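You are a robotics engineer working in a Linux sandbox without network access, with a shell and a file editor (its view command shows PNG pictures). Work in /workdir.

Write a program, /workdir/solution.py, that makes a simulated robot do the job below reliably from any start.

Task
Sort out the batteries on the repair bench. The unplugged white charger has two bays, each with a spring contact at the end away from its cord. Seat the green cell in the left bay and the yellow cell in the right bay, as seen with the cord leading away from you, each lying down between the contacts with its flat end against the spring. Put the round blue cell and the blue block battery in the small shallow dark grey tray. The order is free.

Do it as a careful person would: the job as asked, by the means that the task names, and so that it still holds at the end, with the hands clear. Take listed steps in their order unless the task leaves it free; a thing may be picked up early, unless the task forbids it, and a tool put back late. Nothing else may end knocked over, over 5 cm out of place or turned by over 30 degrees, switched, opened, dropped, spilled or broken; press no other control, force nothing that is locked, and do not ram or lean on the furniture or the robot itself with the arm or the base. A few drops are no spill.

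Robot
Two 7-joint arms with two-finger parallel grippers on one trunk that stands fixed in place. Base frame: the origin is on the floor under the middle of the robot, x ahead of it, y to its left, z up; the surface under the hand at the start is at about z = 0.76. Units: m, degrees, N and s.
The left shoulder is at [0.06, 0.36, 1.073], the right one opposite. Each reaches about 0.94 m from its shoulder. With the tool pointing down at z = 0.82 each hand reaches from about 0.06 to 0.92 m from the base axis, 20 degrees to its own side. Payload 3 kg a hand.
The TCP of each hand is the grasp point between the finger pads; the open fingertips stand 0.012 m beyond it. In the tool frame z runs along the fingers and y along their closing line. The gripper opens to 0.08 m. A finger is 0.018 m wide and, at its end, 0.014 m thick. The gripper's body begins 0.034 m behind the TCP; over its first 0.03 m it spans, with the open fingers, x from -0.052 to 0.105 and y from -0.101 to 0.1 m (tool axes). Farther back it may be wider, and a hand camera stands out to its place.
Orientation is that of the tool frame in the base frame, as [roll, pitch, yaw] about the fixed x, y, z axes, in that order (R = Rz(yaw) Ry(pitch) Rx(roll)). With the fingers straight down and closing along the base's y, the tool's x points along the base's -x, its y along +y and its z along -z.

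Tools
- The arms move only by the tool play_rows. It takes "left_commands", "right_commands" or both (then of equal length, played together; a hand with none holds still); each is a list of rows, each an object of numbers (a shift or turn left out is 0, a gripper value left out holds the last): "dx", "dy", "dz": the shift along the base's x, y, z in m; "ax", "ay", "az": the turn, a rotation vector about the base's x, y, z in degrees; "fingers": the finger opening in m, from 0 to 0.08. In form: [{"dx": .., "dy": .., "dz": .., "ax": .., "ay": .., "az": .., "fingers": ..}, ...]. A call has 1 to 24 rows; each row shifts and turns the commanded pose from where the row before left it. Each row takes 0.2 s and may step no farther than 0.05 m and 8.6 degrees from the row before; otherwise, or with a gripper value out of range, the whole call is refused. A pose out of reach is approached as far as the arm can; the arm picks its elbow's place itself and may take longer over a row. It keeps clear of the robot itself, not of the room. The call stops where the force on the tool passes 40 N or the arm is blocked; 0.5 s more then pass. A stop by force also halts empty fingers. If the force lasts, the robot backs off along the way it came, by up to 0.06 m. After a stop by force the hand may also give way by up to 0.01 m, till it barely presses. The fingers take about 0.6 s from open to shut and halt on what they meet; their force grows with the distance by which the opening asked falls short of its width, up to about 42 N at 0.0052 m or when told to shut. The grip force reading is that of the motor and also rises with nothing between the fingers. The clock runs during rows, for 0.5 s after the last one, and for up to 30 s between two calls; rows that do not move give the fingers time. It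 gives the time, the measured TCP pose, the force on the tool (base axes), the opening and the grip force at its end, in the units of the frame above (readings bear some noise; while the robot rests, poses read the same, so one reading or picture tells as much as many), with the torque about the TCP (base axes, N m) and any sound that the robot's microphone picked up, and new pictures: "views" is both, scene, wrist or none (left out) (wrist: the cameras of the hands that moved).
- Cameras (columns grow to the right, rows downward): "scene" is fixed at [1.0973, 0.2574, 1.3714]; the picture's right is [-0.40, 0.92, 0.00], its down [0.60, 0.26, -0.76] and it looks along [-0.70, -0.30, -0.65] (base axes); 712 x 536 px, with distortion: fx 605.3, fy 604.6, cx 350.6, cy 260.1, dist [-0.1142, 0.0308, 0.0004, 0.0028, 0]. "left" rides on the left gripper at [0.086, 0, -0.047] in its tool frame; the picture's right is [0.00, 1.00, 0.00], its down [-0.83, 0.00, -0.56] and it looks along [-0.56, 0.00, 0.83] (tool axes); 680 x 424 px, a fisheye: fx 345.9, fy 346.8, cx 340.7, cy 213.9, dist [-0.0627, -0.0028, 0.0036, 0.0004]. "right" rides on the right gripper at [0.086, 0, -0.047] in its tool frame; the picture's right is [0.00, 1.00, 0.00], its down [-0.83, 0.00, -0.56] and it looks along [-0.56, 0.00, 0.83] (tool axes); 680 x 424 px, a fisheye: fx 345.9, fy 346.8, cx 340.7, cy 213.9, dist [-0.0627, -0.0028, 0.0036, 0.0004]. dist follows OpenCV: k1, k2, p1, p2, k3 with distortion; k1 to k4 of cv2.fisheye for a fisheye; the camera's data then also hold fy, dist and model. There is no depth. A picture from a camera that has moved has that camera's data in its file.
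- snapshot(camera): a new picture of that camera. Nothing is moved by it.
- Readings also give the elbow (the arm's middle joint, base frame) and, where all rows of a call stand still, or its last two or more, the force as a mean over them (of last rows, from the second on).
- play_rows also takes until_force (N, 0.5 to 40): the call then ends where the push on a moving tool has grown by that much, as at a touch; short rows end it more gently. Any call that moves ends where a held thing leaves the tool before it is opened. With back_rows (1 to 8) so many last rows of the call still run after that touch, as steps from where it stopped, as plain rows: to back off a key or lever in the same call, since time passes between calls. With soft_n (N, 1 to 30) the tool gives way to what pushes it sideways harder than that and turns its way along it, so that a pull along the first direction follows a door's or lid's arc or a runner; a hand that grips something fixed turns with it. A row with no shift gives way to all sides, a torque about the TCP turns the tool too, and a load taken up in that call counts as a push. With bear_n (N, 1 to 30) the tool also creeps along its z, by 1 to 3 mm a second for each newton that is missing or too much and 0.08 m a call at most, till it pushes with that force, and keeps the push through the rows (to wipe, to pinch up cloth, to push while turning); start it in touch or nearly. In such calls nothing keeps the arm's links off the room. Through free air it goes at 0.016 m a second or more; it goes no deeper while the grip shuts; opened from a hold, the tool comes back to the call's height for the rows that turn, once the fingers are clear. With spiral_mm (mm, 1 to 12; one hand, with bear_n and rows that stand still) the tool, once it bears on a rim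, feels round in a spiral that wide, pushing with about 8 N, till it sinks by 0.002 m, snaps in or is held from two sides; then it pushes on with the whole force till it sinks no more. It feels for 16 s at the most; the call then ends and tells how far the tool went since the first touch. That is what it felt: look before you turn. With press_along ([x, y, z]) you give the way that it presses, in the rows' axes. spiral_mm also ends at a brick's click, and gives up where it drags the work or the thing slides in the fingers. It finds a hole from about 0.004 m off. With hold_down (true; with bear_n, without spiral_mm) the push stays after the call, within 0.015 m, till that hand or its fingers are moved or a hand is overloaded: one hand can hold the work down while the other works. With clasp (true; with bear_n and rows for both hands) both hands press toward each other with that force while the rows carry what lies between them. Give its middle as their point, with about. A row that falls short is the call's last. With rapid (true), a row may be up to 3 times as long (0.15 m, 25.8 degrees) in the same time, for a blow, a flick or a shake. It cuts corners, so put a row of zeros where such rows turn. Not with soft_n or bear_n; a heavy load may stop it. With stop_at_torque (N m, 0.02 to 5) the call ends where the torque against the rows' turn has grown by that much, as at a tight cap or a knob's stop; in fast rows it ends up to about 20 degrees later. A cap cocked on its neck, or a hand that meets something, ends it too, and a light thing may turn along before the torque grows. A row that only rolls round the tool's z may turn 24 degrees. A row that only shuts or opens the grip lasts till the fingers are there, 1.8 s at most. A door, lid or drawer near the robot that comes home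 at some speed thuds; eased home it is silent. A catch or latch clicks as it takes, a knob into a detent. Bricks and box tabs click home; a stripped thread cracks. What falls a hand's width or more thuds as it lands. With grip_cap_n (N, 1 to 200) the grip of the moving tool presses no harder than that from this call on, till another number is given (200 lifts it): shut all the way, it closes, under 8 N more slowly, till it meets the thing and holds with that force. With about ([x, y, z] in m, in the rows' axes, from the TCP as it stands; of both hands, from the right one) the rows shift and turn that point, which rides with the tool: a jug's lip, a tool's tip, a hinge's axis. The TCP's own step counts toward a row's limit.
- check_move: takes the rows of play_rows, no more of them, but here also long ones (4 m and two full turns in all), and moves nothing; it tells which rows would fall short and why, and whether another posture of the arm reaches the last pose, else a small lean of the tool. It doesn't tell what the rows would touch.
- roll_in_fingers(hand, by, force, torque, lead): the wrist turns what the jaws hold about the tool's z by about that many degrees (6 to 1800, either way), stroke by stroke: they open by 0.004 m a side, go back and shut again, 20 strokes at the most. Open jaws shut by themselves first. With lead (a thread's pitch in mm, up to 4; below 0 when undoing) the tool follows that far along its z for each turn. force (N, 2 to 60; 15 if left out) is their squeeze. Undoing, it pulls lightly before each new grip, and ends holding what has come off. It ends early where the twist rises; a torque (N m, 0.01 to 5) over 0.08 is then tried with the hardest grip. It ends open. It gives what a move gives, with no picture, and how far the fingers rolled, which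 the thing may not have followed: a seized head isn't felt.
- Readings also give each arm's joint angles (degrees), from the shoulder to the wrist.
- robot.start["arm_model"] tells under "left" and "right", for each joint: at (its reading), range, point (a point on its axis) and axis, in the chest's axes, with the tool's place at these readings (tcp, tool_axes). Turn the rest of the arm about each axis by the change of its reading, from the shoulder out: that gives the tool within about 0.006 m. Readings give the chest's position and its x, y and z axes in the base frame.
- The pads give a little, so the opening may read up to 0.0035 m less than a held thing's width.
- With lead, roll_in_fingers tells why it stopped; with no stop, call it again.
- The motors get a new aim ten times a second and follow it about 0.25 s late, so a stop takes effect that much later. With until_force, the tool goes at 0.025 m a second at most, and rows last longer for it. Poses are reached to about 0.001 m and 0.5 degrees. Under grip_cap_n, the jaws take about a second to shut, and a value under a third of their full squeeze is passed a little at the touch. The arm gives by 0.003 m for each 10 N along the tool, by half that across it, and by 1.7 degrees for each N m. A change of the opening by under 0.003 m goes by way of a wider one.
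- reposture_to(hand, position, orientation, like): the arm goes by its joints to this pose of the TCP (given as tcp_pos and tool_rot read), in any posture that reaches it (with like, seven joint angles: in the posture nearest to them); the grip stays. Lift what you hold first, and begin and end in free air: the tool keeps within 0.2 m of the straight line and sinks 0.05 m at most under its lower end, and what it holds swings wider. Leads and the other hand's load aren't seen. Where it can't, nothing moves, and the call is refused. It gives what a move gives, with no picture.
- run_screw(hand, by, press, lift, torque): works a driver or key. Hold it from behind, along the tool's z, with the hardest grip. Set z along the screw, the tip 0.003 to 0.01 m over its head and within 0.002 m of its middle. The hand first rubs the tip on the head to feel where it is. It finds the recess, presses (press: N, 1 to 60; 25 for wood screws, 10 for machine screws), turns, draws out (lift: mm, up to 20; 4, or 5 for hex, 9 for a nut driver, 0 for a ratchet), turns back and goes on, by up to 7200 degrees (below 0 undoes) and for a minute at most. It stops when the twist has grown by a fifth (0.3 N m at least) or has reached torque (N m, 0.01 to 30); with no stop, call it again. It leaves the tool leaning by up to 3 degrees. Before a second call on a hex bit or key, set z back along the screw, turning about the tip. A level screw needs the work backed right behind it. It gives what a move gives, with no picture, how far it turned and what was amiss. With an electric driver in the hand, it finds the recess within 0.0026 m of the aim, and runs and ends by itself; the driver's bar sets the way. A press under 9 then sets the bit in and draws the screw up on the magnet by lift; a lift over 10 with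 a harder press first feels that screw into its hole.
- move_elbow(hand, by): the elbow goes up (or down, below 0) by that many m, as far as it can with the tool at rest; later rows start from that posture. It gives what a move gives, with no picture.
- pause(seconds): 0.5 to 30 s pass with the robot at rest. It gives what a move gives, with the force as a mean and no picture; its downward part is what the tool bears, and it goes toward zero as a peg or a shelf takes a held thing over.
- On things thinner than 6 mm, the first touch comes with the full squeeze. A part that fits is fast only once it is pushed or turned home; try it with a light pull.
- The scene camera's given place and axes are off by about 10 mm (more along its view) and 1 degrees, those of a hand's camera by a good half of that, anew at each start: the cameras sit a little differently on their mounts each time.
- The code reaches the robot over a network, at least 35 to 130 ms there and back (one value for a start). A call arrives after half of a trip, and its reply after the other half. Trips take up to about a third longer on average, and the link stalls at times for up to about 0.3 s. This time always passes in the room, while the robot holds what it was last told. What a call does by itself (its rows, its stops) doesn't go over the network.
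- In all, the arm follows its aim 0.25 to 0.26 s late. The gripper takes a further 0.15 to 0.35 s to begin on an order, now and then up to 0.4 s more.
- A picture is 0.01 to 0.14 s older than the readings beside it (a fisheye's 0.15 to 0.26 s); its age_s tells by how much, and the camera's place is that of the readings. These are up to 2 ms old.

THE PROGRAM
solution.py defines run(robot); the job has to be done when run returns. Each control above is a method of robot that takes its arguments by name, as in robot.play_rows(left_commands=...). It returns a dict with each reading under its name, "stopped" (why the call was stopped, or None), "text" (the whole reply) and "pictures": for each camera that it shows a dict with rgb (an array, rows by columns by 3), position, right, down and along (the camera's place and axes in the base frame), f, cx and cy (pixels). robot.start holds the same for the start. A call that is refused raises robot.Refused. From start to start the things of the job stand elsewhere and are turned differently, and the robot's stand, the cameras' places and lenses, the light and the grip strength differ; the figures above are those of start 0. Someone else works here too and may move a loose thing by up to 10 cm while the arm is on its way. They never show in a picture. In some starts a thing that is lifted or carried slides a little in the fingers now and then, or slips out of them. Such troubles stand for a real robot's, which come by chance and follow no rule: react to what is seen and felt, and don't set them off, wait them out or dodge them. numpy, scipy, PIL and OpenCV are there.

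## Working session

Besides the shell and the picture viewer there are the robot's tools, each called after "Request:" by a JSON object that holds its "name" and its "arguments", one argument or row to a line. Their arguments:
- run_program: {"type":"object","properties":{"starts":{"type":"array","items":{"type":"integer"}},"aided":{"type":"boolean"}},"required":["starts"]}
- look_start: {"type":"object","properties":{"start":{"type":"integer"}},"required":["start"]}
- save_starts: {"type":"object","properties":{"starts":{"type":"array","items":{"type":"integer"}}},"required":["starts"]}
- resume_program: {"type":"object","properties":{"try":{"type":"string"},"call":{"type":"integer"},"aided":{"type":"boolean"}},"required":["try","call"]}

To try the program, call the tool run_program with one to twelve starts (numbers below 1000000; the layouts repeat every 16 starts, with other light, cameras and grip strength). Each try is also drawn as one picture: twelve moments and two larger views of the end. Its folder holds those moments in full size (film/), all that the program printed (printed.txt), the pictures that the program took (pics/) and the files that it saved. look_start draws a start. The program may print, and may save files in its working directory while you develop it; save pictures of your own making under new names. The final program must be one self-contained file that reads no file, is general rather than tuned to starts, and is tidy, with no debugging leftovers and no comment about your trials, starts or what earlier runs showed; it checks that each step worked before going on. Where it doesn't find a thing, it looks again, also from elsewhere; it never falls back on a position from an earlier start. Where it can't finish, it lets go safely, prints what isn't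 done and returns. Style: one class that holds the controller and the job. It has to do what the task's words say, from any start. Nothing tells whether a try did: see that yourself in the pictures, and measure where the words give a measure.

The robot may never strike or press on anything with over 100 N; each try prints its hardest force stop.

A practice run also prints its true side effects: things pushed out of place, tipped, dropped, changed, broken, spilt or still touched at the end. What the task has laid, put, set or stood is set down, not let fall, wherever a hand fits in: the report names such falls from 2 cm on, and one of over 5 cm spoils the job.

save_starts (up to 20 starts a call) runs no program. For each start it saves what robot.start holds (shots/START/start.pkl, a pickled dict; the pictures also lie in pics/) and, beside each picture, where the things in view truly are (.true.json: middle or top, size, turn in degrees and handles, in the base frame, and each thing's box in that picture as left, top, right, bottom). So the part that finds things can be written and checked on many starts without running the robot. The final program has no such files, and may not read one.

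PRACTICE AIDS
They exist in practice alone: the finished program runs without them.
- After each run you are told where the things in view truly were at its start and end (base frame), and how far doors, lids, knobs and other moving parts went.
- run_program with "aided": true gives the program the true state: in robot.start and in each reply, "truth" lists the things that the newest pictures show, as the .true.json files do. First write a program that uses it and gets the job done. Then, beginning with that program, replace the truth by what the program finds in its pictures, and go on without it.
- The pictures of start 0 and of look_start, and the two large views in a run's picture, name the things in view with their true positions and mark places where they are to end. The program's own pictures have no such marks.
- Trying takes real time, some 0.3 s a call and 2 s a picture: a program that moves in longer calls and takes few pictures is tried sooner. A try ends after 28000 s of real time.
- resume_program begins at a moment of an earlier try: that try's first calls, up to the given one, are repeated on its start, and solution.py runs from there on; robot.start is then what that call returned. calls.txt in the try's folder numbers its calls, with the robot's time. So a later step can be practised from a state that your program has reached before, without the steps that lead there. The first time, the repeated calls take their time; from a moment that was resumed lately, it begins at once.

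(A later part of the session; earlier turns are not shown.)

```bash
cd /workdir && cat p1_vision.py
```

```text
"""Sorts the batteries on the repair bench.

The hand cameras are calibrated on the charger, and every thing is located by fitting its
outline. A cell enters its bay button first: the button is set against the fixed contact, the
flat end is lowered down the spring's ramp, and the shut fingertips press the cell home. The
blue batteries are set down in the tray by touch.

Lengths are in metres and angles in degrees. A pose is a 4 x 4 matrix in the base frame.
"""
from itertools import chain, islice, product
from operator import itemgetter
from types import SimpleNamespace

import cv2
import numpy as np
from numpy.linalg import inv, norm
from scipy.optimize import least_squares
from scipy.spatial.transform import Rotation

MM = 0.001
BENCH_Z = 0.76

# The loose things. A cell's x axis runs from its flat end to its button.
CELL_SIZE = np.array([48.1, 13.9, 13.9]) * MM
CELL_RADIUS = CELL_SIZE[1] / 2
BUTTON_X = 25.6 * MM
END_FOR_END = np.diag([-1.0, -1.0, 1.0, 1.0])
BLOCK_SIZE = np.array([26, 17.2, 45]) * MM
BLOCK_TERMINALS = 3 * MM
TRAY_SIZE = np.array([99.5, 69.5, 12]) * MM
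TRAY_INSIDE = np.array([47, 32]) * MM
TRAY_FLOOR_Z = -2 * MM
TRAY_BOXES = np.array([[[-50, -35, -6], [50, 35, -2]],
                       [[-50, -35, -6], [-47, 35, 6]], [[47, -35, -6], [50, 35, 6]],
                       [[-50, -35, -6], [50, -32, 6]], [[-50, 32, -6], [50, 35, 6]]]) * MM
GREEN, YELLOW, BLUE, BLOCK, TRAY = "green cell", "yellow cell", "blue cell", "block battery", "tray"
CHARGER, BENCH = "charger", "bench"
CELLS = (GREEN, YELLOW, BLUE)
COLOUR = {GREEN: "green", YELLOW: "yellow", BLUE: "blue", BLOCK: "blue", TRAY: "grey"}
SIZES = {GREEN: [CELL_SIZE], YELLOW: [CELL_SIZE], BLUE: [CELL_SIZE], TRAY: [TRAY_SIZE],
         BLOCK: [BLOCK_SIZE, BLOCK_SIZE[[2, 0, 1]], BLOCK_SIZE[[2, 1, 0]]]}

# The charger, as boxes. Its origin is on the deck between the bays, and x points to the cord.
DECK = 26 * MM
BAY_Y = {GREEN: 25 * MM, YELLOW: -25 * MM}
CONTACT_X = 25.25 * MM
SUPPORTS = (0, 4 * MM, DECK, DECK + 4.3 * MM)
CHARGER_BODY = np.array([[[-43, -57.5, -26], [87, 57.5, 0]]]) * MM
CHARGER_BLACK = np.array(
    [[[43.3, -32.1, 0], [77.1, 41.6, 0.2]],
     [[27.6, -44.5, 0], [31.1, 44.5, 10.2]],
     [[-35.3, -44.5, 0], [-32.6, 44.5, 7.1]]]
    + [[[-26.1, y - 1.05, 0], [27.6, y + 1.05, 4.3]] for y in (-35.7, -14.25, 14.25, 35.7)]) * MM
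CHARGER_METAL = np.array(
    [[[25.2, y - 6, 0], [29.2, y + 6, 12.3]] for y in (-25, 25)]
    + [[[-28.5, y - 6, 0], [-21.5, y + 6, 16.6]] for y in (-25, 25)]) * MM
CHARGER_BOXES = np.vstack([CHARGER_BODY, CHARGER_BLACK, CHARGER_METAL])

# The hand, as boxes in the tool frame. The finger's are measured from its pad.
FINGER = np.array([[[-9, 0, -8], [9, 14, 12]], [[-10.5, 3, -36], [10.5, 27, -12]]]) * MM
HAND = np.array([[[-32, -104, -125], [32, 104, -31]],
                 [[-53, -22, -85], [-32, 22, -31]],
                 [[32, -20, -75], [108, 20, -31]],
                 [[-60, -70, -250], [60, 70, -110]]]) * MM
WIDE = 0.08
DOWN = np.diag([-1.0, 1.0, -1.0, 1.0])

# The arms.
SIDE = {"left": 1, "right": -1}
SHOULDER = {hand: np.array([0.06, 0.36 * side, 1.073]) for hand, side in SIDE.items()}
ARM_LENGTH = 0.695
WRIST_BEHIND, WRIST_ASIDE = 0.207, 0.088
WRIST_RANGE = 150
SHOULDER_RANGE = 100
WORKING_RADIUS = 0.88
TRAVEL_Z = BENCH_Z + 0.065
EASY_SPAN = 0.74
PARKING = np.array([0.34, 0.49, 1.06])
READY, READY_JOINTS = np.array([0.65, 0.25, 1.0]), [5, 12, 5, 113, 0, 55, 10]
ROWS_PER_CALL = 24
REACH_CHECKS = 12

# Tints: that of the wood under the lamps and in white light, and what sets each colour off.
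WOOD_AS_LIT, WOOD = (0.28, -0.58), np.array([0.21, -0.38])
HUE = {"green": (-1, 0), "yellow": (0, -1), "blue": (-1, 1), "grey": (-1, 1)}

# Fitting: how far a thing may shift and turn, and the agreement that settles where it is.
ON_A_PLANE = (0.005, 0.005, 0, 0, 0, 8)
HELD_FAST = (0.0003, 0.0005, 0.0003, 0, 0.4, 0.5)
SLID = (0.003, 0.0005, 0.003, 0, 4, 0.5)
UNCALIBRATED = (0.02, 0.02, 0.01, 1, 1, 5)
OUTLINE_POINTS = 120
EDGE_STEP = 0.5
CONVINCING, CLEARLY = 0.68, 0.06
PROMISING, WELL_TRUSTED = 0.45, 0.62
BUTTON_CONTRAST = (0.15, 0.55)

# The job. A station is the x and y that the left hand points at, its yaw and its distance;
# those for calibration are in the charger's frame. The right hand mirrors them.
ORDER = (BLUE, BLOCK, GREEN, YELLOW)
ROUNDS, ATTEMPTS = 1, 6
SURVEY_STATIONS = (((0.62, 0.1, 0, 0.22), (0.42, 0.16, 0, 0.24)),
                   ((0.56, 0.38, 0, 0.22), (0.76, 0.3, 180, 0.2), (0.78, 0.02, 180, 0.18)),
                   ((0.74, 0.1, 90, 0.15), (0.52, 0.02, 90, 0.17), (0.5, 0.3, 180, 0.17)))
CALIBRATION_STATIONS = ((0, 0.05, 0, 0.16), (0.02, -0.02, 0, 0.07), (-0.05, 0.01, 90, 0.08),
                        (0, 0.07, 180, 0.08), (0, 0, 170, 0.06))
PITCHES = (0, 10, 18, 26, 34, 41, -12)
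GRIP_DEPTH = 6 * MM
GENTLE_GRIP, FULL_GRIP = 7, 200
RELEASE_GAP = 10 * MM
ENTRY_Z, ENTRY_TILT = 11 * MM, 17
SLIPPED = "left the tool"

first = itemgetter(0)


# ---------------------------------------------------------------- geometry

def frame(position=(0, 0, 0), turn=(0, 0, 0)):
    """The pose with this position and this rotation vector."""
    pose = np.eye(4)
    pose[:3, :3] = cv2.Rodrigues(np.radians(np.asarray(turn, float)))[0]
    pose[:3, 3] = position
    return pose


def transform(pose, points):
    return np.asarray(points) @ pose[:3, :3].T + pose[:3, 3]


def raised(pose, height):
    return frame((0, 0, height)) @ pose


def nudged(pose, change, axes=np.eye(3)):
    """The pose shifted and turned about its own origin, along the given axes."""
    result = frame(turn=axes @ change[3:]) @ pose
    result[:3, 3] = pose[:3, 3] + axes @ change[:3]
    return result


def difference(start, end):
    """The shift and the rotation vector that lead from one pose to another."""
    turn = Rotation.from_matrix(end[:3, :3] @ start[:3, :3].T).as_rotvec(degrees=True)
    return end[:3, 3] - start[:3, 3], turn


def bearing(vector):
    return np.degrees(np.arctan2(vector[1], vector[0]))


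def wrapped(angle):
    return (angle + 180) % 360 - 180


def unit(vectors):
    return vectors / (norm(vectors, axis=-1, keepdims=True) + 1e-12)


def turn_between(start, end):
    """The shortest rotation vector from one direction to another."""
    axis = np.cross(start, end)
    return unit(axis) * np.degrees(np.arctan2(norm(axis), np.dot(start, end)))


def levelled(pose, height=None):
    """The pose without its tilt, and at this height if one is given."""
    x, y, z = pose[:3, 3]
    return frame((x, y, z if height is None else height), (0, 0, bearing(pose[:, 0])))


def tilt_of(pose):
    return norm(turn_between((0, 0, 1), pose[:3, 2]))


def span(hand, place):
    """How far a place is from a shoulder, as seen from above."""
    return norm(place[:2] - SHOULDER[hand][:2])


def box_points(boxes, spacing):
    """Points all over the faces of some boxes."""
    points = []
    for low, high in boxes:
        ticks = [np.linspace(a, b, int(np.ceil((b - a) / spacing)) + 1) for a, b in zip(low, high)]
        grid = np.stack(np.meshgrid(*ticks), -1).reshape(-1, 3)
        points.append(grid[((grid == low) | (grid == high)).any(1)])
    return np.vstack(points)


FINGER_POINTS = np.vstack([box_points(FINGER[:1], 3.6 * MM), box_points(FINGER[1:], 8 * MM)])
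HAND_POINTS = np.vstack([box_points(HAND[:3], 14 * MM), box_points(HAND[3:], 30 * MM)])


def fingers_at(opening):
    """The points of the two fingers at this opening."""
    finger = FINGER_POINTS + (0, opening / 2, 0)
    return finger, finger * (1, -1, 1)


def make_thing(name, size, pose):
    """A loose thing, with the corner points whose hull is its outline."""
    if name in CELLS:
        angles = np.linspace(0, 2 * np.pi, 36, endpoint=False)
        rings = product((-1, 1), ((0, MM), (MM, 0)))
        corners = [(end * (size[0] / 2 - back), (CELL_RADIUS - inset) * np.cos(angle),
                    (CELL_RADIUS - inset) * np.sin(angle))
                   for end, (back, inset) in rings for angle in angles]
    else:
        corners = [(size / 2 - bevel) * signs for signs in product((-1, 1), repeat=3)
                   for bevel in (1 - np.eye(3)) * MM]
    return SimpleNamespace(name=name, size=size, pose=pose, corners=np.array(corners),
                           trust=0.0, votes=0.0)


def moved_to(thing, pose):
    return SimpleNamespace(**{**vars(thing), "pose": pose})


def corners_of(thing):
    return transform(thing.pose, thing.corners)


def could_be_same(thing, other):
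    """Whether two things have the same colour and about the same place."""
    return (COLOUR[thing.name] == COLOUR[other.name]
            and norm(thing.pose[:2, 3] - other.pose[:2, 3]) < 0.014)


def solid_of(thing):
    """A thing as an obstacle: a level pose and boxes in it."""
    if thing.name == TRAY:
        return thing.pose, TRAY_BOXES
    level = levelled(thing.pose)
    corners = transform(inv(level), corners_of(thing))
    spare = np.eye(3)[np.argmax(thing.size)] * (BLOCK_TERMINALS if thing.name == BLOCK else MM)
    return level, np.array([[corners.min(0) - spare, corners.max(0) + spare]])


def rays_hit(origin, rays, boxes, length=np.inf):
    """Whether each ray from the origin meets any of the boxes within so many times its length."""
    with np.errstate(all="ignore"):
        spans = (boxes - origin) / rays[:, None, None, :]
    near, far = spans.min(2).max(2), spans.max(2).min(2)
    return ((near <= far) & (far > 0) & (near < length)).any(1)


def solve(residuals, spread):
    """The change, within about the given spread, that robustly minimises pixel residuals."""
    spread = np.asarray(spread, float)
    basis = np.diag(spread)[:, spread > 0]
    fit = least_squares(lambda x: np.r_[residuals(basis @ (x - 1)), 0.5 * (x - 1)],
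                        np.ones(basis.shape[1]), loss="soft_l1", f_scale=0.5,
                        diff_step=1e-4, ftol=1e-4, max_nfev=30)
    return basis @ (fit.x - 1)


# ---------------------------------------------------------------- pictures

def lens_gain(picture, angle):
    return np.polyval(np.r_[picture["dist"][3::-1], 1], angle ** 2)


def project(view, points):
    """The pixels of points, through the fisheye lens."""
    picture = view.picture
    local = (np.asarray(points) - view.pose[:3, 3]) @ view.pose[:3, :3]
    radius = np.hypot(local[..., 0], local[..., 1]) + 1e-12
    angle = np.arctan2(radius, local[..., 2])
    scale = angle * lens_gain(picture, angle) / radius
    return (local[..., :2] * scale[..., None] * (picture["f"], picture["fy"])
            + (picture["cx"], picture["cy"]))


def pixel_rays(view, pixels):
    """The directions, in the base frame, in which pixels look."""
    picture = view.picture
    flat = (pixels - (picture["cx"], picture["cy"])) / (picture["f"], picture["fy"])
    angle = radius = norm(flat, axis=-1)
    for _ in range(8):
        angle = radius / lens_gain(picture, angle)
    return np.c_[unit(flat) * np.sin(angle)[:, None], np.cos(angle)] @ view.pose[:3, :3].T


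def sample(image, pixels):
    """The image's values on a grid of pixels; zero outside of it."""
    pixels = np.clip(pixels, -9, 9999).astype(np.float32)
    return cv2.remap(image.astype(np.float32, copy=False), pixels[..., 0], pixels[..., 1],
                     cv2.INTER_LINEAR)


def disc(radius):
    return cv2.getStructuringElement(cv2.MORPH_ELLIPSE, (2 * radius + 1, 2 * radius + 1))


def grown(mask, radius):
    return cv2.dilate(mask.astype(np.uint8), disc(radius)) > 0


def rim_of(view, points, count):
    """So many points, evenly spaced in the picture, along the outline of a convex body."""
    rays = points - view.pose[:3, 3]
    rays = transform(frame(turn=turn_between(rays.mean(0), (0, 0, 1))), rays)
    flat = (rays[:, :2] / np.maximum(abs(rays[:, 2:]), MM)).astype(np.float32)
    order = cv2.convexHull(flat, returnPoints=False)[:, 0]
    rim = points[np.r_[order, order[0]]]
    run = np.r_[0, np.cumsum(norm(np.diff(project(view, rim), axis=0), axis=1))]
    spots = np.linspace(0, run[-1], count, endpoint=False)
    return np.column_stack([np.interp(spots, run, values) for values in rim.T])


def silhouette(view, points):
    """The pixels that the convex body with these points covers."""
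    corners = np.round(project(view, rim_of(view, points, 200))).astype(np.int32)
    return cv2.fillPoly(np.zeros(view.clear.shape, np.uint8), [corners], 1) > 0


def tints(rgb):
    """The logarithms of red and of blue over green."""
    logs = np.log(rgb + 4)
    return logs[..., ::2] - logs[..., 1:2]


def white_balanced(rgb, clear):
    """The picture without its colour cast, as judged by the bench's wood."""
    seen, wood = tints(rgb[clear][::7]), np.array(WOOD_AS_LIT)
    for width in (0.25, 0.12):
        near = norm(seen - wood, axis=1) < width
        if near.any():
            wood = np.median(seen[near], axis=0)
    return rgb * np.exp(np.insert(WOOD - wood, 1, 0)).astype(np.float32)


def colour_masks(rgb):
    red, blue = np.moveaxis(tints(cv2.GaussianBlur(rgb, (0, 0), 0.8)), -1, 0)
    return {"wood": (abs(red - WOOD[0]) < 0.16) & (abs(blue - WOOD[1]) < 0.23),
            "green": (red + 0.4 * blue < -0.17) & (blue < -0.05),
            "yellow": (blue < -0.7) & (abs(red - 0.23) < 0.22),
            "blue": blue - 0.3 * red > 0.28,
            "vivid": np.hypot(red, blue) > 0.47,
            "grey": (abs(blue - 0.04) < 0.19) & (abs(red + 0.02) < 0.15)}


def make_view(picture, mount, tool, opening):
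    """A hand camera's picture, with its corrected pose and the pixels that show the room."""
    given = frame(picture["position"])
    axes = np.c_[picture["right"], picture["down"], picture["along"]]
    given[:3, :3] = Rotation.from_matrix(axes).as_matrix()
    view = SimpleNamespace(picture=picture, pose=given if mount is None else given @ mount)
    rows, columns = np.indices(picture["rgb"].shape[:2])
    view.clear = np.hypot(columns - picture["cx"], rows - picture["cy"]) < 0.98 * picture["f"]
    for finger in fingers_at(opening):
        view.clear &= ~grown(silhouette(view, transform(tool, finger)), 20 if mount is None else 2)
    view.rgb = white_balanced(picture["rgb"].astype(np.float32), view.clear)
    view.masks = colour_masks(view.rgb)
    return view


def seen_from(view, pose):
    return SimpleNamespace(**{**vars(view), "pose": pose})


# ---------------------------------------------------------------- finding the loose things

def in_sight(view, points, solids):
    """Which points the picture shows, hidden neither by the hand nor by any of the solids."""
    seen = sample(view.clear, project(view, points)[None])[0] > 0.99
    for pose, boxes in solids.values():
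        eye = transform(inv(pose), view.pose[:3, 3])
        local = transform(inv(pose), points)
        standing = boxes[:, 1, 2] > local[:, 2].min() + 2.5 * MM
        seen &= ~rays_hit(eye, local - eye, boxes[standing], 1)
    return seen


def share_in_sight(view, thing, solids):
    return in_sight(view, rim_of(view, corners_of(thing), OUTLINE_POINTS), solids).mean()
< truncated lines 378-416 >
... np.zeros(freedoms), np.random.default_rng(0)
    for radius in np.geomspace(reach / 4, 0.1, 9):
        shape = np.linalg.cholesky(inv(slopes.T @ slopes / (count * radius ** 2) + np.eye(freedoms)))
        tries = best + random.normal(size=(600, freedoms)) @ shape.T
        nearness = cv2.GaussianBlur(edges, (61, 1), max(0.8, radius / 2) / EDGE_STEP)
        columns = tries @ slopes.T / EDGE_STEP + (edges.shape[1] - 1) / 2
        support = sample(nearness / (nearness.max() + 1e-9),
                         np.dstack(np.broadcast_arrays(columns, np.arange(count)))).mean(1)
        best = tries[np.argsort(0.005 * (tries ** 2).sum(1) - support)[:5]].mean(0)
    return moved_to(thing, nudged(thing.pose, basis @ best, axes))


def colour_share(view, thing, solids, scales):
    """How much of the outline, scaled about the middle, has the thing's colour; None if hidden."""
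    middle = thing.pose[:3, 3]
    rim = rim_of(view, corners_of(thing), OUTLINE_POINTS)
    rim = rim[in_sight(view, rim, solids)]
    if len(rim) < OUTLINE_POINTS / 7:
        return None
    points = [middle + (rim - middle) * scale for scale in scales]
    return sample(view.masks[COLOUR[thing.name]], project(view, points)).mean()


def agreement(view, thing, solids):
    """From 0 to 1: how well the picture's edges and colours bear out a thing in this pose."""
    inside = colour_share(view, thing, solids, (0.5, 0.7, 0.85))
    if inside is None:
        return 0.0
    outside = colour_share(view, thing, solids, (1.35,))
    edges = outline(view, thing, solids, 1.5).edges * (0.8, 1.3, 1.5, 1.5, 1.5, 1.3, 0.8)
    return min(np.minimum(edges.max(1), 1).mean(), 0.4 + 1.5 * inside) - max(0, outside - 0.1)


def track(thing, views, solids, spread, axes=np.eye(3), reach=16):
    """Fits a thing to pictures, from where it is believed to be. Gives the worst agreement too."""
    for pixels in (reach, 5):
        rims = [outline(view, thing, solids, pixels) for view in views]
        if min(len(rim.points) for rim in rims) < OUTLINE_POINTS / 7:
            return 0.0, thing
        thing = align(thing, rims, spread, axes, pixels)
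    return min(agreement(view, thing, solids) for view in views), thing


def patches(view, colour):
    """The convex outlines of the solid patches of a colour; the tray's with what lies in it."""
    mask, core, core_share, smallest = view.masks[colour], view.masks["vivid"], 0.12, 90
    if colour == COLOUR[TRAY]:
        mask, core, core_share, smallest = mask | view.masks["blue"], mask, 0.45, 900
    mask = cv2.morphologyEx((mask & view.clear).astype(np.uint8), cv2.MORPH_CLOSE, disc(2))
    mask = cv2.morphologyEx(mask, cv2.MORPH_OPEN, disc(1 + smallest // 300))
    for contour in cv2.findContours(mask, cv2.RETR_EXTERNAL, cv2.CHAIN_APPROX_SIMPLE)[0]:
        hull = cv2.convexHull(contour).astype(np.float32)
        if (cv2.contourArea(contour) > max(smallest, cv2.contourArea(hull) / 3)
                and core[cv2.fillPoly(np.zeros_like(mask), [contour], 1) > 0].mean() > core_share):
            yield hull


def support_under(place, charger):
    """The height above the bench of what would bear a thing at this place."""
    if charger is not None and rays_hit(transform(inv(charger), (*place[:2], 1)), -np.eye(3)[2:],
                                        CHARGER_BODY)[0]:
        return SUPPORTS[-1]
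    return 0


def explanations(view, colour, patch, charger):
    """Level things, on the bench or on the charger, with how well they cover a patch."""
    moments = cv2.moments(patch)
    eye = view.pose[:3, 3]
    ray = pixel_rays(view, np.array([[moments["m10"], moments["m01"]]]) / moments["m00"])[0]
    shapes = [(name, size) for name in SIZES if COLOUR[name] == colour for size in SIZES[name]]
    for (name, size), support in product(shapes, (0,) if colour == "grey" else (0, SUPPORTS[-1])):
        place = eye + ray * (BENCH_Z + support + size[2] / 2 - eye[2]) / min(ray[2], -0.01)
        if (ray[2] > -0.35 or support != support_under(place, charger)
                or min(span(hand, place) for hand in SIDE) > WORKING_RADIUS):
            continue
        thing, options = make_thing(name, size, np.eye(4)), []
        for yaw in range(0, 180, 12):
            guess = moved_to(thing, frame(place, (0, 0, yaw)))
            shape = cv2.convexHull(project(view, corners_of(guess)).astype(np.float32))
            common = cv2.intersectConvexConvex(shape, patch)[0]
            options.append((common / (cv2.contourArea(shape) + moments["m00"] - common), guess))
        peaks = [option for k, option in enumerate(options)
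                 if option[0] >= max(0.35, options[k - 1][0], options[k + 1 - len(options)][0])]
        yield from sorted(peaks, key=first)[-2:]


def sightings(view, charger):
    """The things that a picture seems to show, the most trusted first.

    Each comes with its rivals: the other poses and things that would explain the same patch.
    """
    found, solids = [], {} if charger is None else {CHARGER: (charger, CHARGER_BOXES)}
    for colour, patch in ((colour, patch) for colour in HUE for patch in patches(view, colour)):
        fits = []
        for cover, guess in explanations(view, colour, patch, charger):
            distance = norm(guess.pose[:3, 3] - view.pose[:3, 3])
            spread = (0.008, 0.008, 0.02 * distance, 0, 0, 12)
            score, thing = track(guess, [view], solids, spread, reach=int(np.clip(3 / distance, 8, 28)))
            sight = thing.pose[:3, 3] - view.pose[:3, 3]
            thing.pose[:3, 3] += sight * (guess.pose[2, 3] - thing.pose[2, 3]) / sight[2]
            toppled = thing.name == BLOCK and thing.size[2] < BLOCK_SIZE[2]
            thing.trust = score - distance - 0.15 * toppled
            if score > 0.6 and share_in_sight(view, thing, solids) > 0.4:
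                fits.append((thing.trust + cover / 3, thing))
        if fits:
            found.append(max(fits, key=first)[1])
            found[-1].rivals = [moved_to(thing, thing.pose) for _, thing in fits]
    return sorted(found, key=lambda thing: -thing.trust)


def triangulate(guesses, views, solids):
    """The thing in the pose that all the pictures bear out, or None.

    It is taken to lie level on the bench, the tray's floor or the charger, unless another
    pose agrees clearly better.
    """
    name, fits = guesses[0].name, []
    for guess, support in product(guesses, SUPPORTS[:1] if name == TRAY else SUPPORTS):
        rest = levelled(guess.pose, BENCH_Z + support + guess.size[2] / 2)
        if abs(rest[2, 3] - guess.pose[2, 3]) < DECK / 2:
            fits.append(track(moved_to(guess, rest), views, solids, ON_A_PLANE, reach=24))
    if name != TRAY and max(map(first, fits), default=0) < 1 - CLEARLY:
        spread = (0.008, 0.008, 0.008, 10 * (name == BLOCK), 10, 10)
        for guess in guesses + [thing for _, thing in sorted(fits, key=first)[-1:]]:
            score, thing = track(guess, views, solids, spread, guess.pose[:3, :3], 24)
            if corners_of(thing)[:, 2].min() > BENCH_Z - 3 * MM:
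                fits.append((score - CLEARLY, thing))
    score, thing = max(fits, key=first, default=(0, None))
    if score < CONVINCING:
        return None
    if name in CELLS:
        pitch = -np.degrees(np.arcsin(thing.pose[2, 0]))
        thing.pose = levelled(thing.pose) @ frame(turn=(0, pitch, 0))
    thing.trust = score
    return thing


def button_evidence(view, cell, solids):
    """From -1 to 1: whether the end that faces the camera looks as the cell's pose has it.

    The flat end has one colour all over, while the other has a grey button in its middle.
    """
    eye = transform(inv(cell.pose), view.pose[:3, 3])
    out = np.array([np.sign(eye[0]), 0, 0])
    face = out * cell.size[0] / 2
    across = unit(np.cross(eye, out))
    spot = np.array([face + (a * across + b * np.cross(across, out)) * MM
                     for a, b in product((-0.8, 0, 0.8), (-1.5, 0, 1.5))])
    spots = np.array([spot - 4.8 * MM * across, spot + MM * out, spot + 4.8 * MM * across])
    if unit(eye - face) @ out < 0.34 or not in_sight(view, transform(cell.pose, spot), solids).all():
        return 0.0
    contrast = 0.0
    for offset in np.arange(-2, 1.1, 0.5) * MM:
        pixels = project(view, transform(cell.pose, spots + offset * out))
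        left, middle, right = tints(sample(view.rgb, pixels).mean(1))
        if min((side - middle) @ HUE[COLOUR[cell.name]] for side in (left, right)) > 0:
            contrast = max(contrast, min(norm(left - middle), norm(right - middle)))
    return out[0] * np.interp(contrast, BUTTON_CONTRAST, (-1, 1))


def oriented(cell, view, solids):
    """The cell the way round that this picture and the earlier ones speak for."""
    votes = cell.votes + button_evidence(view, cell, solids)
    cell = moved_to(cell, cell.pose @ END_FOR_END if votes < 0 else cell.pose)
    cell.votes = abs(votes)
    return cell


# ---------------------------------------------------------------- finding the charger

def guess_charger(view):
    """The pose in which the charger's top best matches the picture, seen as from above."""
    step = 2.5 * MM
    x, y = np.meshgrid(np.arange(0.3, 1.1, step), np.arange(-0.6, 0.6, step))
    pixels = project(view, np.dstack([x, y, np.full_like(x, BENCH_Z + DECK)]))
    brightness = view.rgb[..., 1] / np.median(view.rgb[..., 1][view.clear])
    white = sample(np.minimum(brightness, 1) ** 2 * (view.masks["grey"] & view.clear), pixels)
    half = 34
    window = np.dstack(np.meshgrid(*[np.arange(-half, half + 1) * step] * 2, 0)).reshape(-1, 3)
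    middle = CHARGER_BODY[0].mean(0) * (1, 1, 0)
    best = (-np.inf, None)
    for yaw in range(0, 360, 6):
        local = transform(frame(middle, (0, 0, -yaw)), window)[:, None, :2]
        body, black = [((local > boxes[:, 0, :2] - MM) & (local < boxes[:, 1, :2] + MM)).all(2).any(1)
                       for boxes in (CHARGER_BODY, CHARGER_BLACK)]
        pattern = (body & ~black).reshape(2 * half + 1, -1).astype(np.float32)
        pattern = cv2.GaussianBlur(pattern, (0, 0), 1.2)
        scores = cv2.matchTemplate(white, pattern - pattern.mean(), cv2.TM_CCORR)
        _, score, _, (column, row) = cv2.minMaxLoc(scores)
        place = (x[0, column + half], y[row + half, 0], BENCH_Z + DECK)
        best = max(best, (score, frame(place, (0, 0, yaw)) @ frame(-middle)), key=first)
    return best[1]


def charger_edges(view, charger):
    """The points at which black parts stand out against the white deck, and the way to the white."""
    eye = transform(inv(charger), view.pose[:3, 3])
    edges = []
    for box, axis, ends in product(CHARGER_BLACK, range(3), product((0, 1), repeat=2)):
        others = [k for k in range(3) if k != axis]
        point, out = np.zeros(3), np.zeros(3)
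        point[others], out[others] = box[ends, others], 2 * np.array(ends) - 1
        if ((eye - point) * out > 0).sum() == 1:
            for point[axis] in np.arange(box[0, axis] + MM, box[1, axis] - MM, 2 * MM):
                edges.append((point.copy(), np.eye(3)[axis], out))
    points, along, out = np.swapaxes(edges, 0, 1)
    rays = points - eye
    across = unit(np.cross(rays, along))
    across *= (np.sign((across * out).sum(1)) * norm(rays, axis=1) / view.picture["f"])[:, None]
    usable = ~rays_hit(eye, rays - 2 * across, CHARGER_METAL)
    for beside in (rays + 0.5 * across, rays + 3 * across):
        deck = (eye - beside * eye[2] / beside[:, 2:])[:, :2]
        usable &= ~rays_hit(eye, beside, np.vstack([CHARGER_BLACK, CHARGER_METAL]))
        usable &= ((deck > CHARGER_BODY[0, 0, :2] + 4 * MM)
                   & (deck < CHARGER_BODY[0, 1, :2] - 4 * MM)).all(1)
    pixels, ahead, aside = [project(view, transform(charger, points + offset))
                            for offset in (0, along * MM, across)]
    normals = unit(ahead - pixels)[:, ::-1] * (1, -1)
    normals *= np.sign((normals * (aside - pixels)).sum(1))[:, None]
    covered = grown(~view.clear | view.masks["green"] | view.masks["yellow"], 4)
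    usable &= sample(~covered, pixels[None])[0] > 0.99
    return points[usable], pixels[usable], normals[usable]


def match_edges(view, charger, reach):
    """Looks for each edge point of the charger within so many pixels of where it should be."""
    points, pixels, normals = charger_edges(view, charger)
    if len(points) < 40:
        return None
    steps = np.arange(-reach - 2, reach + 2.1, 0.25)
    line = pixels[:, None] + steps[:, None] * normals[:, None]
    sideways = (normals[:, ::-1] * (1, -1))[:, None]
    grey = view.rgb.mean(2)
    profile = np.mean([sample(grey, line + k * sideways) for k in (-1, 0, 1)], axis=0)
    profile = cv2.GaussianBlur(profile, (9, 1), 1.6)
    slope = profile[:, 10:-6] - profile[:, 6:-10]
    peaks = (slope >= np.roll(slope, 1, 1)) & (slope >= np.roll(slope, -1, 1))
    peaks[:, [0, -1]] = False
    strength = peaks * slope / (profile[:, :-16] + 10)
    offsets, found = steps[8:-8][strength.argmax(1)], strength.max(1) > 0.12
    return SimpleNamespace(points=points[found], normals=normals[found],
                           pixels=(pixels + offsets[:, None] * normals)[found],
                           share=np.mean(found & (abs(offsets) < 1.3)))


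def edge_errors(view, charger, match):
    offsets = project(view, transform(charger, match.points)) - match.pixels
    errors = (offsets * match.normals).sum(1)
    return errors - np.clip(errors.sum() / max(len(errors), 1), -0.4, 0.4)


def fit_charger(view, charger, spread):
    """The charger's pose near a guess, from its edges; None if the picture does not bear it out."""
    pixels_per_mm = view.picture["f"] * MM / norm(view.pose[:3, 3] - charger[:3, 3])
    pose = charger
    for reach in (7, 4, 2, 1):
        match = match_edges(view, pose, max(2, round(reach * pixels_per_mm)))
        if match is None:
            return None
        change = solve(lambda c: edge_errors(view, nudged(charger, c), match), spread)
        pose = nudged(charger, change)
    match = match_edges(view, pose, 3)
    return pose if match and match.share > 0.6 else None


def fit_mount(views, poses):
    """The correction of a camera's mount under which its sightings of the charger agree.

    Gives the correction, the charger's pose and the error that remains, in pixels.
    """
    matches = [match_edges(view, pose, 2) for view, pose in zip(views, poses)]
    start = levelled(poses[0], BENCH_Z + DECK)

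    def errors(change):
        mount, charger = frame(change[:3], change[3:6]), nudged(start, change[6:])
        return [edge_errors(seen_from(view, view.pose @ mount), charger, match)
                for view, match in zip(views, matches)]

    change = solve(lambda c: np.concatenate(errors(c)),
                   (0.01, 0.01, 0.01, 1, 1, 1, 0.02, 0.02, 0, 0, 0, 3))
    worst = max(np.median(abs(error)) for error in errors(change))
    return frame(change[:3], change[3:6]), nudged(start, change[6:]), worst
```

```bash
cd /workdir && sed -n 375,420p p1_vision.py
```

```text
def share_in_sight(view, thing, solids):
    return in_sight(view, rim_of(view, corners_of(thing), OUTLINE_POINTS), solids).mean()


def outline(view, thing, solids, reach):
    """A thing's visible outline, with the edges that lie within reach pixels across it."""
    points = rim_of(view, corners_of(thing), OUTLINE_POINTS)
    pixels = project(view, points)
    along = unit(np.roll(pixels, -1, 0) - np.roll(pixels, 1, 0))
    normals = along[:, ::-1] * (1, -1)
    normals *= np.sign((normals * (pixels - pixels.mean(0))).sum())
    steps = np.arange(-reach - 2, reach + 2.1, EDGE_STEP)
    line = pixels[:, None] + steps[:, None] * normals[:, None]
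    colours = np.mean([sample(view.rgb, line + k * along[:, None]) for k in (-1.2, 0, 1.2)], axis=0)
    colours = cv2.GaussianBlur(colours, (7, 1), 1.2)
    inner, outer = colours[:, :-8], colours[:, 8:]
    slope = norm(colours[:, 5:-3] - colours[:, 3:-5], axis=2)
    peaks = (slope > np.roll(slope, 1, 1)) & (slope >= np.roll(slope, -1, 1))
    peaks &= sample(view.clear, line[:, 4:-4]) > 0.99
    sharpness = np.clip(slope / (colours[:, 4:-4].mean(2) + 15) / 0.08 - 0.3, 0, 1)
    fading = np.clip((tints(inner) - tints(outer)) @ HUE[COLOUR[thing.name]] / 0.15, -0.4, 1)
    seen = in_sight(view, points, solids)
    return SimpleNamespace(view=view, points=transform(inv(thing.pose), points[seen]),
                           pixels=pixels[seen], normals=normals[seen],
                           edges=(peaks * sharpness * (1 + fading) / 2)[seen])


def align(thing, rims, spread, axes, reach):
    """The thing, moved within about the spread so that its outlines lie on the strongest edges."""
    basis = np.diag(spread)[:, np.array(spread) > 0]

    def offsets(change):
        pose = nudged(thing.pose, change, axes)
        return np.concatenate([
            ((project(rim.view, transform(pose, rim.points)) - rim.pixels) * rim.normals).sum(1)
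            for rim in rims])

    slopes = np.column_stack([offsets(change / 1000) * 1000 for change in basis.T])
    edges = np.pad(np.vstack([rim.edges for rim in rims]), ((0, 0), (40, 40)))
    count, freedoms = slopes.shape
    best, random = np.zeros(freedoms), np.random.default_rng(0)
    for radius in np.geomspace(reach / 4, 0.1, 9):
        shape = np.linalg.cholesky(inv(slopes.T @ slopes / (count * radius ** 2) + np.eye(freedoms)))
        tries = best + random.normal(size=(600, freedoms)) @ shape.T
        nearness = cv2.GaussianBlur(edges, (61, 1), max(0.8, radius / 2) / EDGE_STEP)
```

```bash
cd /workdir && sed -n 1,340p p2_job.py
```

```text
# ---------------------------------------------------------------- planning

def pointing(position, yaw=0, lean=(0, 0, 0)):
    """A tool pose with the fingers down. At yaw 0 the camera is on the robot's side."""
    return frame(position, lean) @ frame(turn=(0, 0, yaw)) @ DOWN


def middle_yaw(hand, place):
    """The yaw at which the last joint is in the middle of its range."""
    return bearing(place - SHOULDER[hand]) - 45 * SIDE[hand]


def yaw_and_lean(hand, tool):
    lean = turn_between((0, 0, -1), tool[:3, 2])
    middle = middle_yaw(hand, tool[:3, 3])
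    return middle + wrapped(bearing(-(frame(turn=-lean) @ tool)[:, 0]) - middle), lean


def in_reach(hand, tool, spare=0.0):
    """Whether the arm reaches a pose, with this share of its length and its twist to spare."""
    along = tool[:3, 2]
    flange = tool[:3, 3] - WRIST_BEHIND * along - SHOULDER[hand]
    wrist = flange - WRIST_ASIDE * unit(flange - (flange @ along) * along)
    twist = yaw_and_lean(hand, tool)[0] - middle_yaw(hand, tool[:3, 3])
    return max(norm(wrist) / ARM_LENGTH, abs(twist) / WRIST_RANGE) < 1 - spare


def viewpoint(hand, place, yaw, distance):
    """A tool pose that points at a place, leaning as far as the arm's reach demands."""
    middle = middle_yaw(hand, place)
    yaw = middle + np.clip(wrapped(yaw - middle), 5 - WRIST_RANGE, WRIST_RANGE - 5)
    axis = unit(np.cross((0, 0, -1), place - SHOULDER[hand]))
    poses = [pointing(place, yaw, axis * lean) @ frame((0, 0, -distance)) for lean in range(0, 40, 3)]
    return next((pose for pose in poses if in_reach(hand, pose)), poses[-1])


def hand_points(opening):
    return np.vstack([HAND_POINTS, *fingers_at(opening)])


def rise_needed(points, solids, margin):
    """How far points must rise to be above the bench and all solids within a sideways margin."""
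    rise = BENCH_Z - points[:, 2].min()
    points = points[points[:, 2] < TRAVEL_Z + 0.03]
    for pose, boxes in solids.values():
        local = transform(inv(pose), points)[:, None]
        over = ((local[..., :2] > boxes[:, 0, :2] - margin)
                & (local[..., :2] < boxes[:, 1, :2] + margin)).all(2)
        rise = (boxes[:, 1, 2] - local[..., 2])[over].max(initial=rise)
    return rise


def grasps(hand, thing, solids):
    """The ways to take a thing without touching anything else, the plainest first."""
    is_cell = thing.name in CELLS
    turns = [*product((0, 180), (0, -6, 6) if is_cell else (0,)), (90, 0), (270, 0)]
    tips_z = max(thing.size[2] / 2 - 24 * MM, 1.1 * MM - thing.size[2] / 2)
    found = []
    for (yaw, roll), pitch, shift in product(turns, PITCHES, (0, -0.14, 0.14, -0.28, 0.28)):
        length, width = thing.size[:2] if yaw % 180 == 0 else thing.size[1::-1]
        angle = np.radians(abs(pitch))
        back = FINGER[0, 1, 2] + FINGER[0, 1, 0] * np.tan(angle) - GRIP_DEPTH / np.cos(angle)
        tool = (thing.pose @ frame((0, 0, tips_z + GRIP_DEPTH), (0, 0, yaw))
                @ frame((shift * length, 0, 0), (roll, 0, 0)) @ frame(turn=(0, pitch, 0))
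                @ DOWN @ frame((0, 0, -back)))
        if not in_reach(hand, tool, 0.005):
            continue
        for tightness, (gap, margin) in enumerate(np.array([[20, 5], [11, 3], [6, 1]]) * MM):
            swept = np.vstack([hand_points(width + gap), *fingers_at(width)])
            rise = max(0, rise_needed(transform(tool, swept), solids, margin) + MM)
            if rise < (4.2 if is_cell else 8) * MM:
                cost = (tilt_of(tool @ DOWN) / 20 + abs(roll) / 3 + 8 * abs(shift) + tightness ** 2
                        + rise / (2 * MM) + 3 * (pitch < 0) + (width / 0.025) ** 2)
                found.append(SimpleNamespace(cost=cost, tool=raised(tool, rise), width=width,
                                             opening=width + gap))
                break
    return sorted(found, key=lambda grasp: grasp.cost)


def squeezed(grip):
    """A thing's pose in the tool frame once the pads have centred it and squared it up."""
    axis = grip[:3, np.argmax(abs(grip[1, :3]))]
    return nudged(grip, np.r_[0, -grip[1, 3], 0, turn_between(axis, (0, np.sign(axis[1]), 0))])


def in_bay(charger, name, short, height, tilt):
    """A cell's pose with its button so far short of the contact, so high and so far tipped down."""
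    return (charger @ frame((CONTACT_X - short, BAY_Y[name], height), (0, tilt, 0))
            @ frame((-BUTTON_X, 0, 0)))


def bay_routes(cell, charger):
    """The poses through which a cell passes from above its bay to between the contacts."""
    poses = [in_bay(charger, cell.name, 3.2 * MM, ENTRY_Z, ENTRY_TILT)]
    poses += [in_bay(charger, cell.name, -0.75 * MM, ENTRY_Z, tilt)
              for tilt in np.linspace(ENTRY_TILT, 0, 5)]
    return [SimpleNamespace(goal=CHARGER, poses=poses, margin=MM)]


def is_above(pose, other):
    shift, turn = difference(pose, other)
    return norm(shift[:2]) < 8 * MM and norm(turn) < 10


def resting_routes(goal, thing, places, solids):
    """The routes down to the free ones among places, each given as cost, pose and margin."""
    own = box_points(solid_of(moved_to(thing, np.eye(4)))[1], 5 * MM)
    own[:, 2] = np.maximum(own[:, 2], -thing.size[2] / 2)
    routes = []
    for cost, pose, margin in places:
        if rise_needed(transform(pose, own), solids, margin) < MM:
            shift, turn = difference(thing.pose, pose)
            cost += 3 * norm(shift) + norm(turn) / 600 + (not is_above(thing.pose, pose))
            routes.append(SimpleNamespace(goal=goal, poses=[pose], margin=min(margin, 5 * MM), cost=cost))
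    return sorted(routes, key=lambda route: route.cost)


def tray_routes(thing, tray, solids):
    """Routes into the tray. Lying across it, off its middle, a thing leaves room for the other."""
    height = TRAY_FLOOR_Z + thing.size[2] / 2
    places = [(abs(x) / 20 + (yaw % 180 == 0) - margin, tray @ frame((x * MM, 0, height), (0, 0, yaw)),
               margin * MM)
              for x, yaw, margin in product((-33, -27, -15, 15, 27, 33), range(0, 360, 90), (5, 2))]
    return resting_routes(TRAY, thing, places, solids)


def bench_routes(thing, charger, solids, view):
    """Routes to bare wood that both hands reach, at best with a cell's button towards the cord."""
    places = []
    for x, y in product(np.arange(0.54, 0.7, 0.04), np.arange(-0.28, 0.3, 0.04)):
        patch = box_points([[(x - 0.04, y - 0.04, BENCH_Z), (x + 0.04, y + 0.04, BENCH_Z)]], 0.005)
        if sample(view.clear & ~view.masks["wood"], project(view, patch)[None]).mean() < 0.1:
            places += [(10 * abs(y) + 3 * x + abs(yaw) / 20,
                        frame((x, y, BENCH_Z + thing.size[2] / 2), (0, 0, bearing(charger[:, 0]) + yaw)),
                        0.05) for yaw in range(-135, 181, 45)]
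    return resting_routes(BENCH, thing, places, solids)


def rows_through(poses, step, turn):
    """The rows that lead from the first pose through the others, in steps no larger than given."""
    rows = []
    for start, end in zip(poses, poses[1:]):
        shift, rotation = difference(start, end)
        count = int(max(norm(shift) / step, norm(rotation) / turn)) + 1
        values = (np.r_[shift, rotation] / count).tolist()
        rows += [dict(zip(("dx", "dy", "dz", "ax", "ay", "az"), values))] * count
    return rows


# ---------------------------------------------------------------- the controller and the job

class BatterySorter:
    """Works with one hand at a time. A step that goes wrong raises RuntimeError and is redone."""

    def __init__(self, robot):
        self.robot = robot
        self.setbacks = (RuntimeError, robot.Refused)
        self.readings = robot.start
        self.hand = "right"
        self.mounts = dict.fromkeys(SIDE)
        self.view = None
        self.charger = None
        self.things = {}
        self.held = None
        self.inserted, self.pressed_home = set(), set()

    # -------- moving

    @property
    def tool(self):
        pose = frame(self.readings[f"{self.hand}_tcp_pos"])
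        angles = self.readings[f"{self.hand}_tool_rot"]
        pose[:3, :3] = Rotation.from_euler("xyz", angles, degrees=True).as_matrix()
        return pose

    @property
    def opening(self):
        return self.readings[f"{self.hand}_grip_width"]

    @property
    def carried(self):
        """The held thing with its pose in the base frame rather than the tool's."""
        return moved_to(self.held, self.tool @ self.held.pose)

    def play(self, rows, **options):
        """Plays rows and gives the reason why they were cut short, or None."""
        for start in range(0, len(rows), ROWS_PER_CALL):
            commands = {f"{self.hand}_commands": rows[start:start + ROWS_PER_CALL]}
            self.readings = self.robot.play_rows(**commands, **options)
            stopped = self.readings["stopped"]
            if self.held and (self.opening < CELL_RADIUS or SLIPPED in str(stopped)):
                fallen, self.held = self.carried, None
                fallen.pose = levelled(fallen.pose, BENCH_Z + fallen.size[2] / 2)
                fallen.trust = PROMISING
                self.remember(fallen)
                self.set_fingers(RELEASE_GAP)
                raise RuntimeError("it slipped out of the fingers")
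            if stopped:
                return stopped
        return None

    def set_fingers(self, opening, **options):
        stopped = self.play([{"fingers": float(np.clip(opening, 0, WIDE))}], **options)
        if stopped and SLIPPED not in stopped:
            raise RuntimeError(f"the fingers were stopped: {stopped}")

    def move(self, *poses, exactly=False):
        """Goes through poses in free air."""
        step, turn = (0.018, 6) if self.held else (0.04, 8)
        for _ in range(3):
            stopped = self.play(rows_through([self.tool, *poses], step, turn))
            if stopped and SLIPPED not in stopped:
                raise RuntimeError(f"the arm was stopped: {stopped}")
            shift, rotation = map(norm, difference(self.tool, poses[-1]))
            if not stopped:
                poses = poses[-1:]
                if not exactly or shift > 0.01 or (shift < 0.6 * MM and rotation < 0.6):
                    break
        if exactly and (shift > 2 * MM or rotation > 2):
            raise RuntimeError("the hand does not reach its pose")

    def feel(self, *poses, force, step=4 * MM, turn=2):
        """Goes slowly through poses, and tells whether a touch ended that."""
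        return bool(self.play(rows_through([self.tool, *poses], step, turn), until_force=force))

    def descend(self, pose):
        if self.feel(pose, force=6) and self.tool[2, 3] > pose[2, 3] + 2 * MM:
            raise RuntimeError("something is in the hand's way")

    def aloft(self, tool):
        """The tool pose, raised until the hand and its load pass over all that is on the bench."""
        points = hand_points(WIDE)
        if self.held:
            points = np.vstack([hand_points(self.opening), corners_of(self.held)])
        return raised(tool, max(0, TRAVEL_Z - transform(tool, points)[:, 2].min()))

    def path(self, start, end):
        """Poses that lead up and then across to above the end, turning as the wrist allows."""
        ends = [np.hstack([pose[:3, 3], *yaw_and_lean(self.hand, pose)]) for pose in (start, end)]
        return [self.aloft(pointing(at[:3], at[3], at[4:])) for at in np.linspace(*ends, 6)]

    def travel(self, pose):
        self.move(*self.path(self.tool, pose))

    def arm_can_follow(self, poses):
        rows = rows_through([self.tool, *poses], np.inf, np.inf)
        return "fall short" not in self.robot.check_move(**{f"{self.hand}_commands": rows})["text"]

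    def unwind(self):
        """Takes the arm back to an easy posture if its shoulder has wound up."""
        angles = self.readings[f"{self.hand}_joint angles"]
        if max(abs(angles[0]), abs(angles[2])) > SHOULDER_RANGE:
            place = READY * (1, SIDE[self.hand], 1)
            self.travel(pointing(place))
            self.readings = self.robot.reposture_to(hand=self.hand, position=place.tolist(),
                                                    orientation=[180, 0, 180], like=READY_JOINTS)

    def park(self):
        self.travel(pointing(PARKING * (1, SIDE[self.hand], 1)))

    def use(self, hand):
        if hand != self.hand:
            self.park()
            self.hand = hand

    # -------- looking

    def solids(self, but):
        """All known obstacles but the named thing."""
        solids = {name: solid_of(thing) for name, thing in self.things.items() if name != but}
        if self.charger is not None:
            solids[CHARGER] = (self.charger, CHARGER_BOXES)
        return solids

    def take_view(self):
        self.play([{}])
        picture = self.robot.snapshot(camera=self.hand)["pictures"][self.hand]
        return make_view(picture, self.mounts[self.hand], self.tool, self.opening)

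    def aim_at(self, place, yaw, distance):
        self.unwind()
        self.travel(viewpoint(self.hand, place, yaw, distance))
        if self.opening < WIDE - 0.005:
            self.set_fingers(WIDE)

    def look(self, margin=0.08):
        """Takes a picture and brings what is known of the load and the bench up to date."""
        view = self.view = self.take_view()
        view.confirmed = {BENCH}
        if self.held:
            self.measure_grip(view, margin)
            view.clear = view.clear & ~grown(silhouette(view, corners_of(self.carried)), 6)
            view.confirmed.add(self.held.name)
        if self.mounts[self.hand] is not None:
            self.confirm(view)
        view.things = sightings(view, self.charger)
        for seen in view.things:
            rivals = [known for known in self.things.values()
                      if known.name == seen.name or could_be_same(known, seen)]
            if seen.name not in view.confirmed and all(
                    known.name not in view.confirmed and known.trust < seen.trust
                    for known in rivals):
                self.remember(seen)
                view.confirmed.add(seen.name)
        return view

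    def confirm(self, view):
        """Checks the known things nearby against a picture, and doubts those that it lacks."""
        eye = view.pose[:3, 3]
        if self.charger is not None and norm(self.charger[:3, 3] - eye) < 0.22:
            charger = fit_charger(view, self.charger, (0.005, 0.005, 0, 0, 0, 3))
            if charger is not None:
                self.charger = charger
                view.confirmed.add(CHARGER)
        for name, thing in list(self.things.items()):
            if norm(thing.pose[:3, 3] - eye) > 0.3:
                continue
            solids = self.solids(name)
            score, now = track(thing, [view], solids, ON_A_PLANE, reach=8)
            if score > CONVINCING and norm(difference(thing.pose, now.pose)[0]) < 3.5 * MM:
                if thing.trust > WELL_TRUSTED:
                    view.confirmed.add(name)
            elif share_in_sight(view, thing, solids) > 0.6:
                thing.trust = min(thing.trust, PROMISING)
                if colour_share(view, thing, solids, (0.3, 0.6, 0.9)) < 0.1:
                    del self.things[name]

    def remember(self, thing):
        """Notes where a thing is, and forgets any look-alike that was taken to be there."""
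        self.things = {name: other for name, other in self.things.items()
                       if not could_be_same(thing, other)}
        self.things[thing.name] = thing

    def measure_grip(self, view, margin):
        """Finds how the held thing lies. It has slid if that agrees better by the margin."""
        solids = self.solids(self.held.name)
        (fast, kept), (slid, thing) = [
            track(self.carried, [view], solids, spread, self.tool[:3, :3], reach)
```

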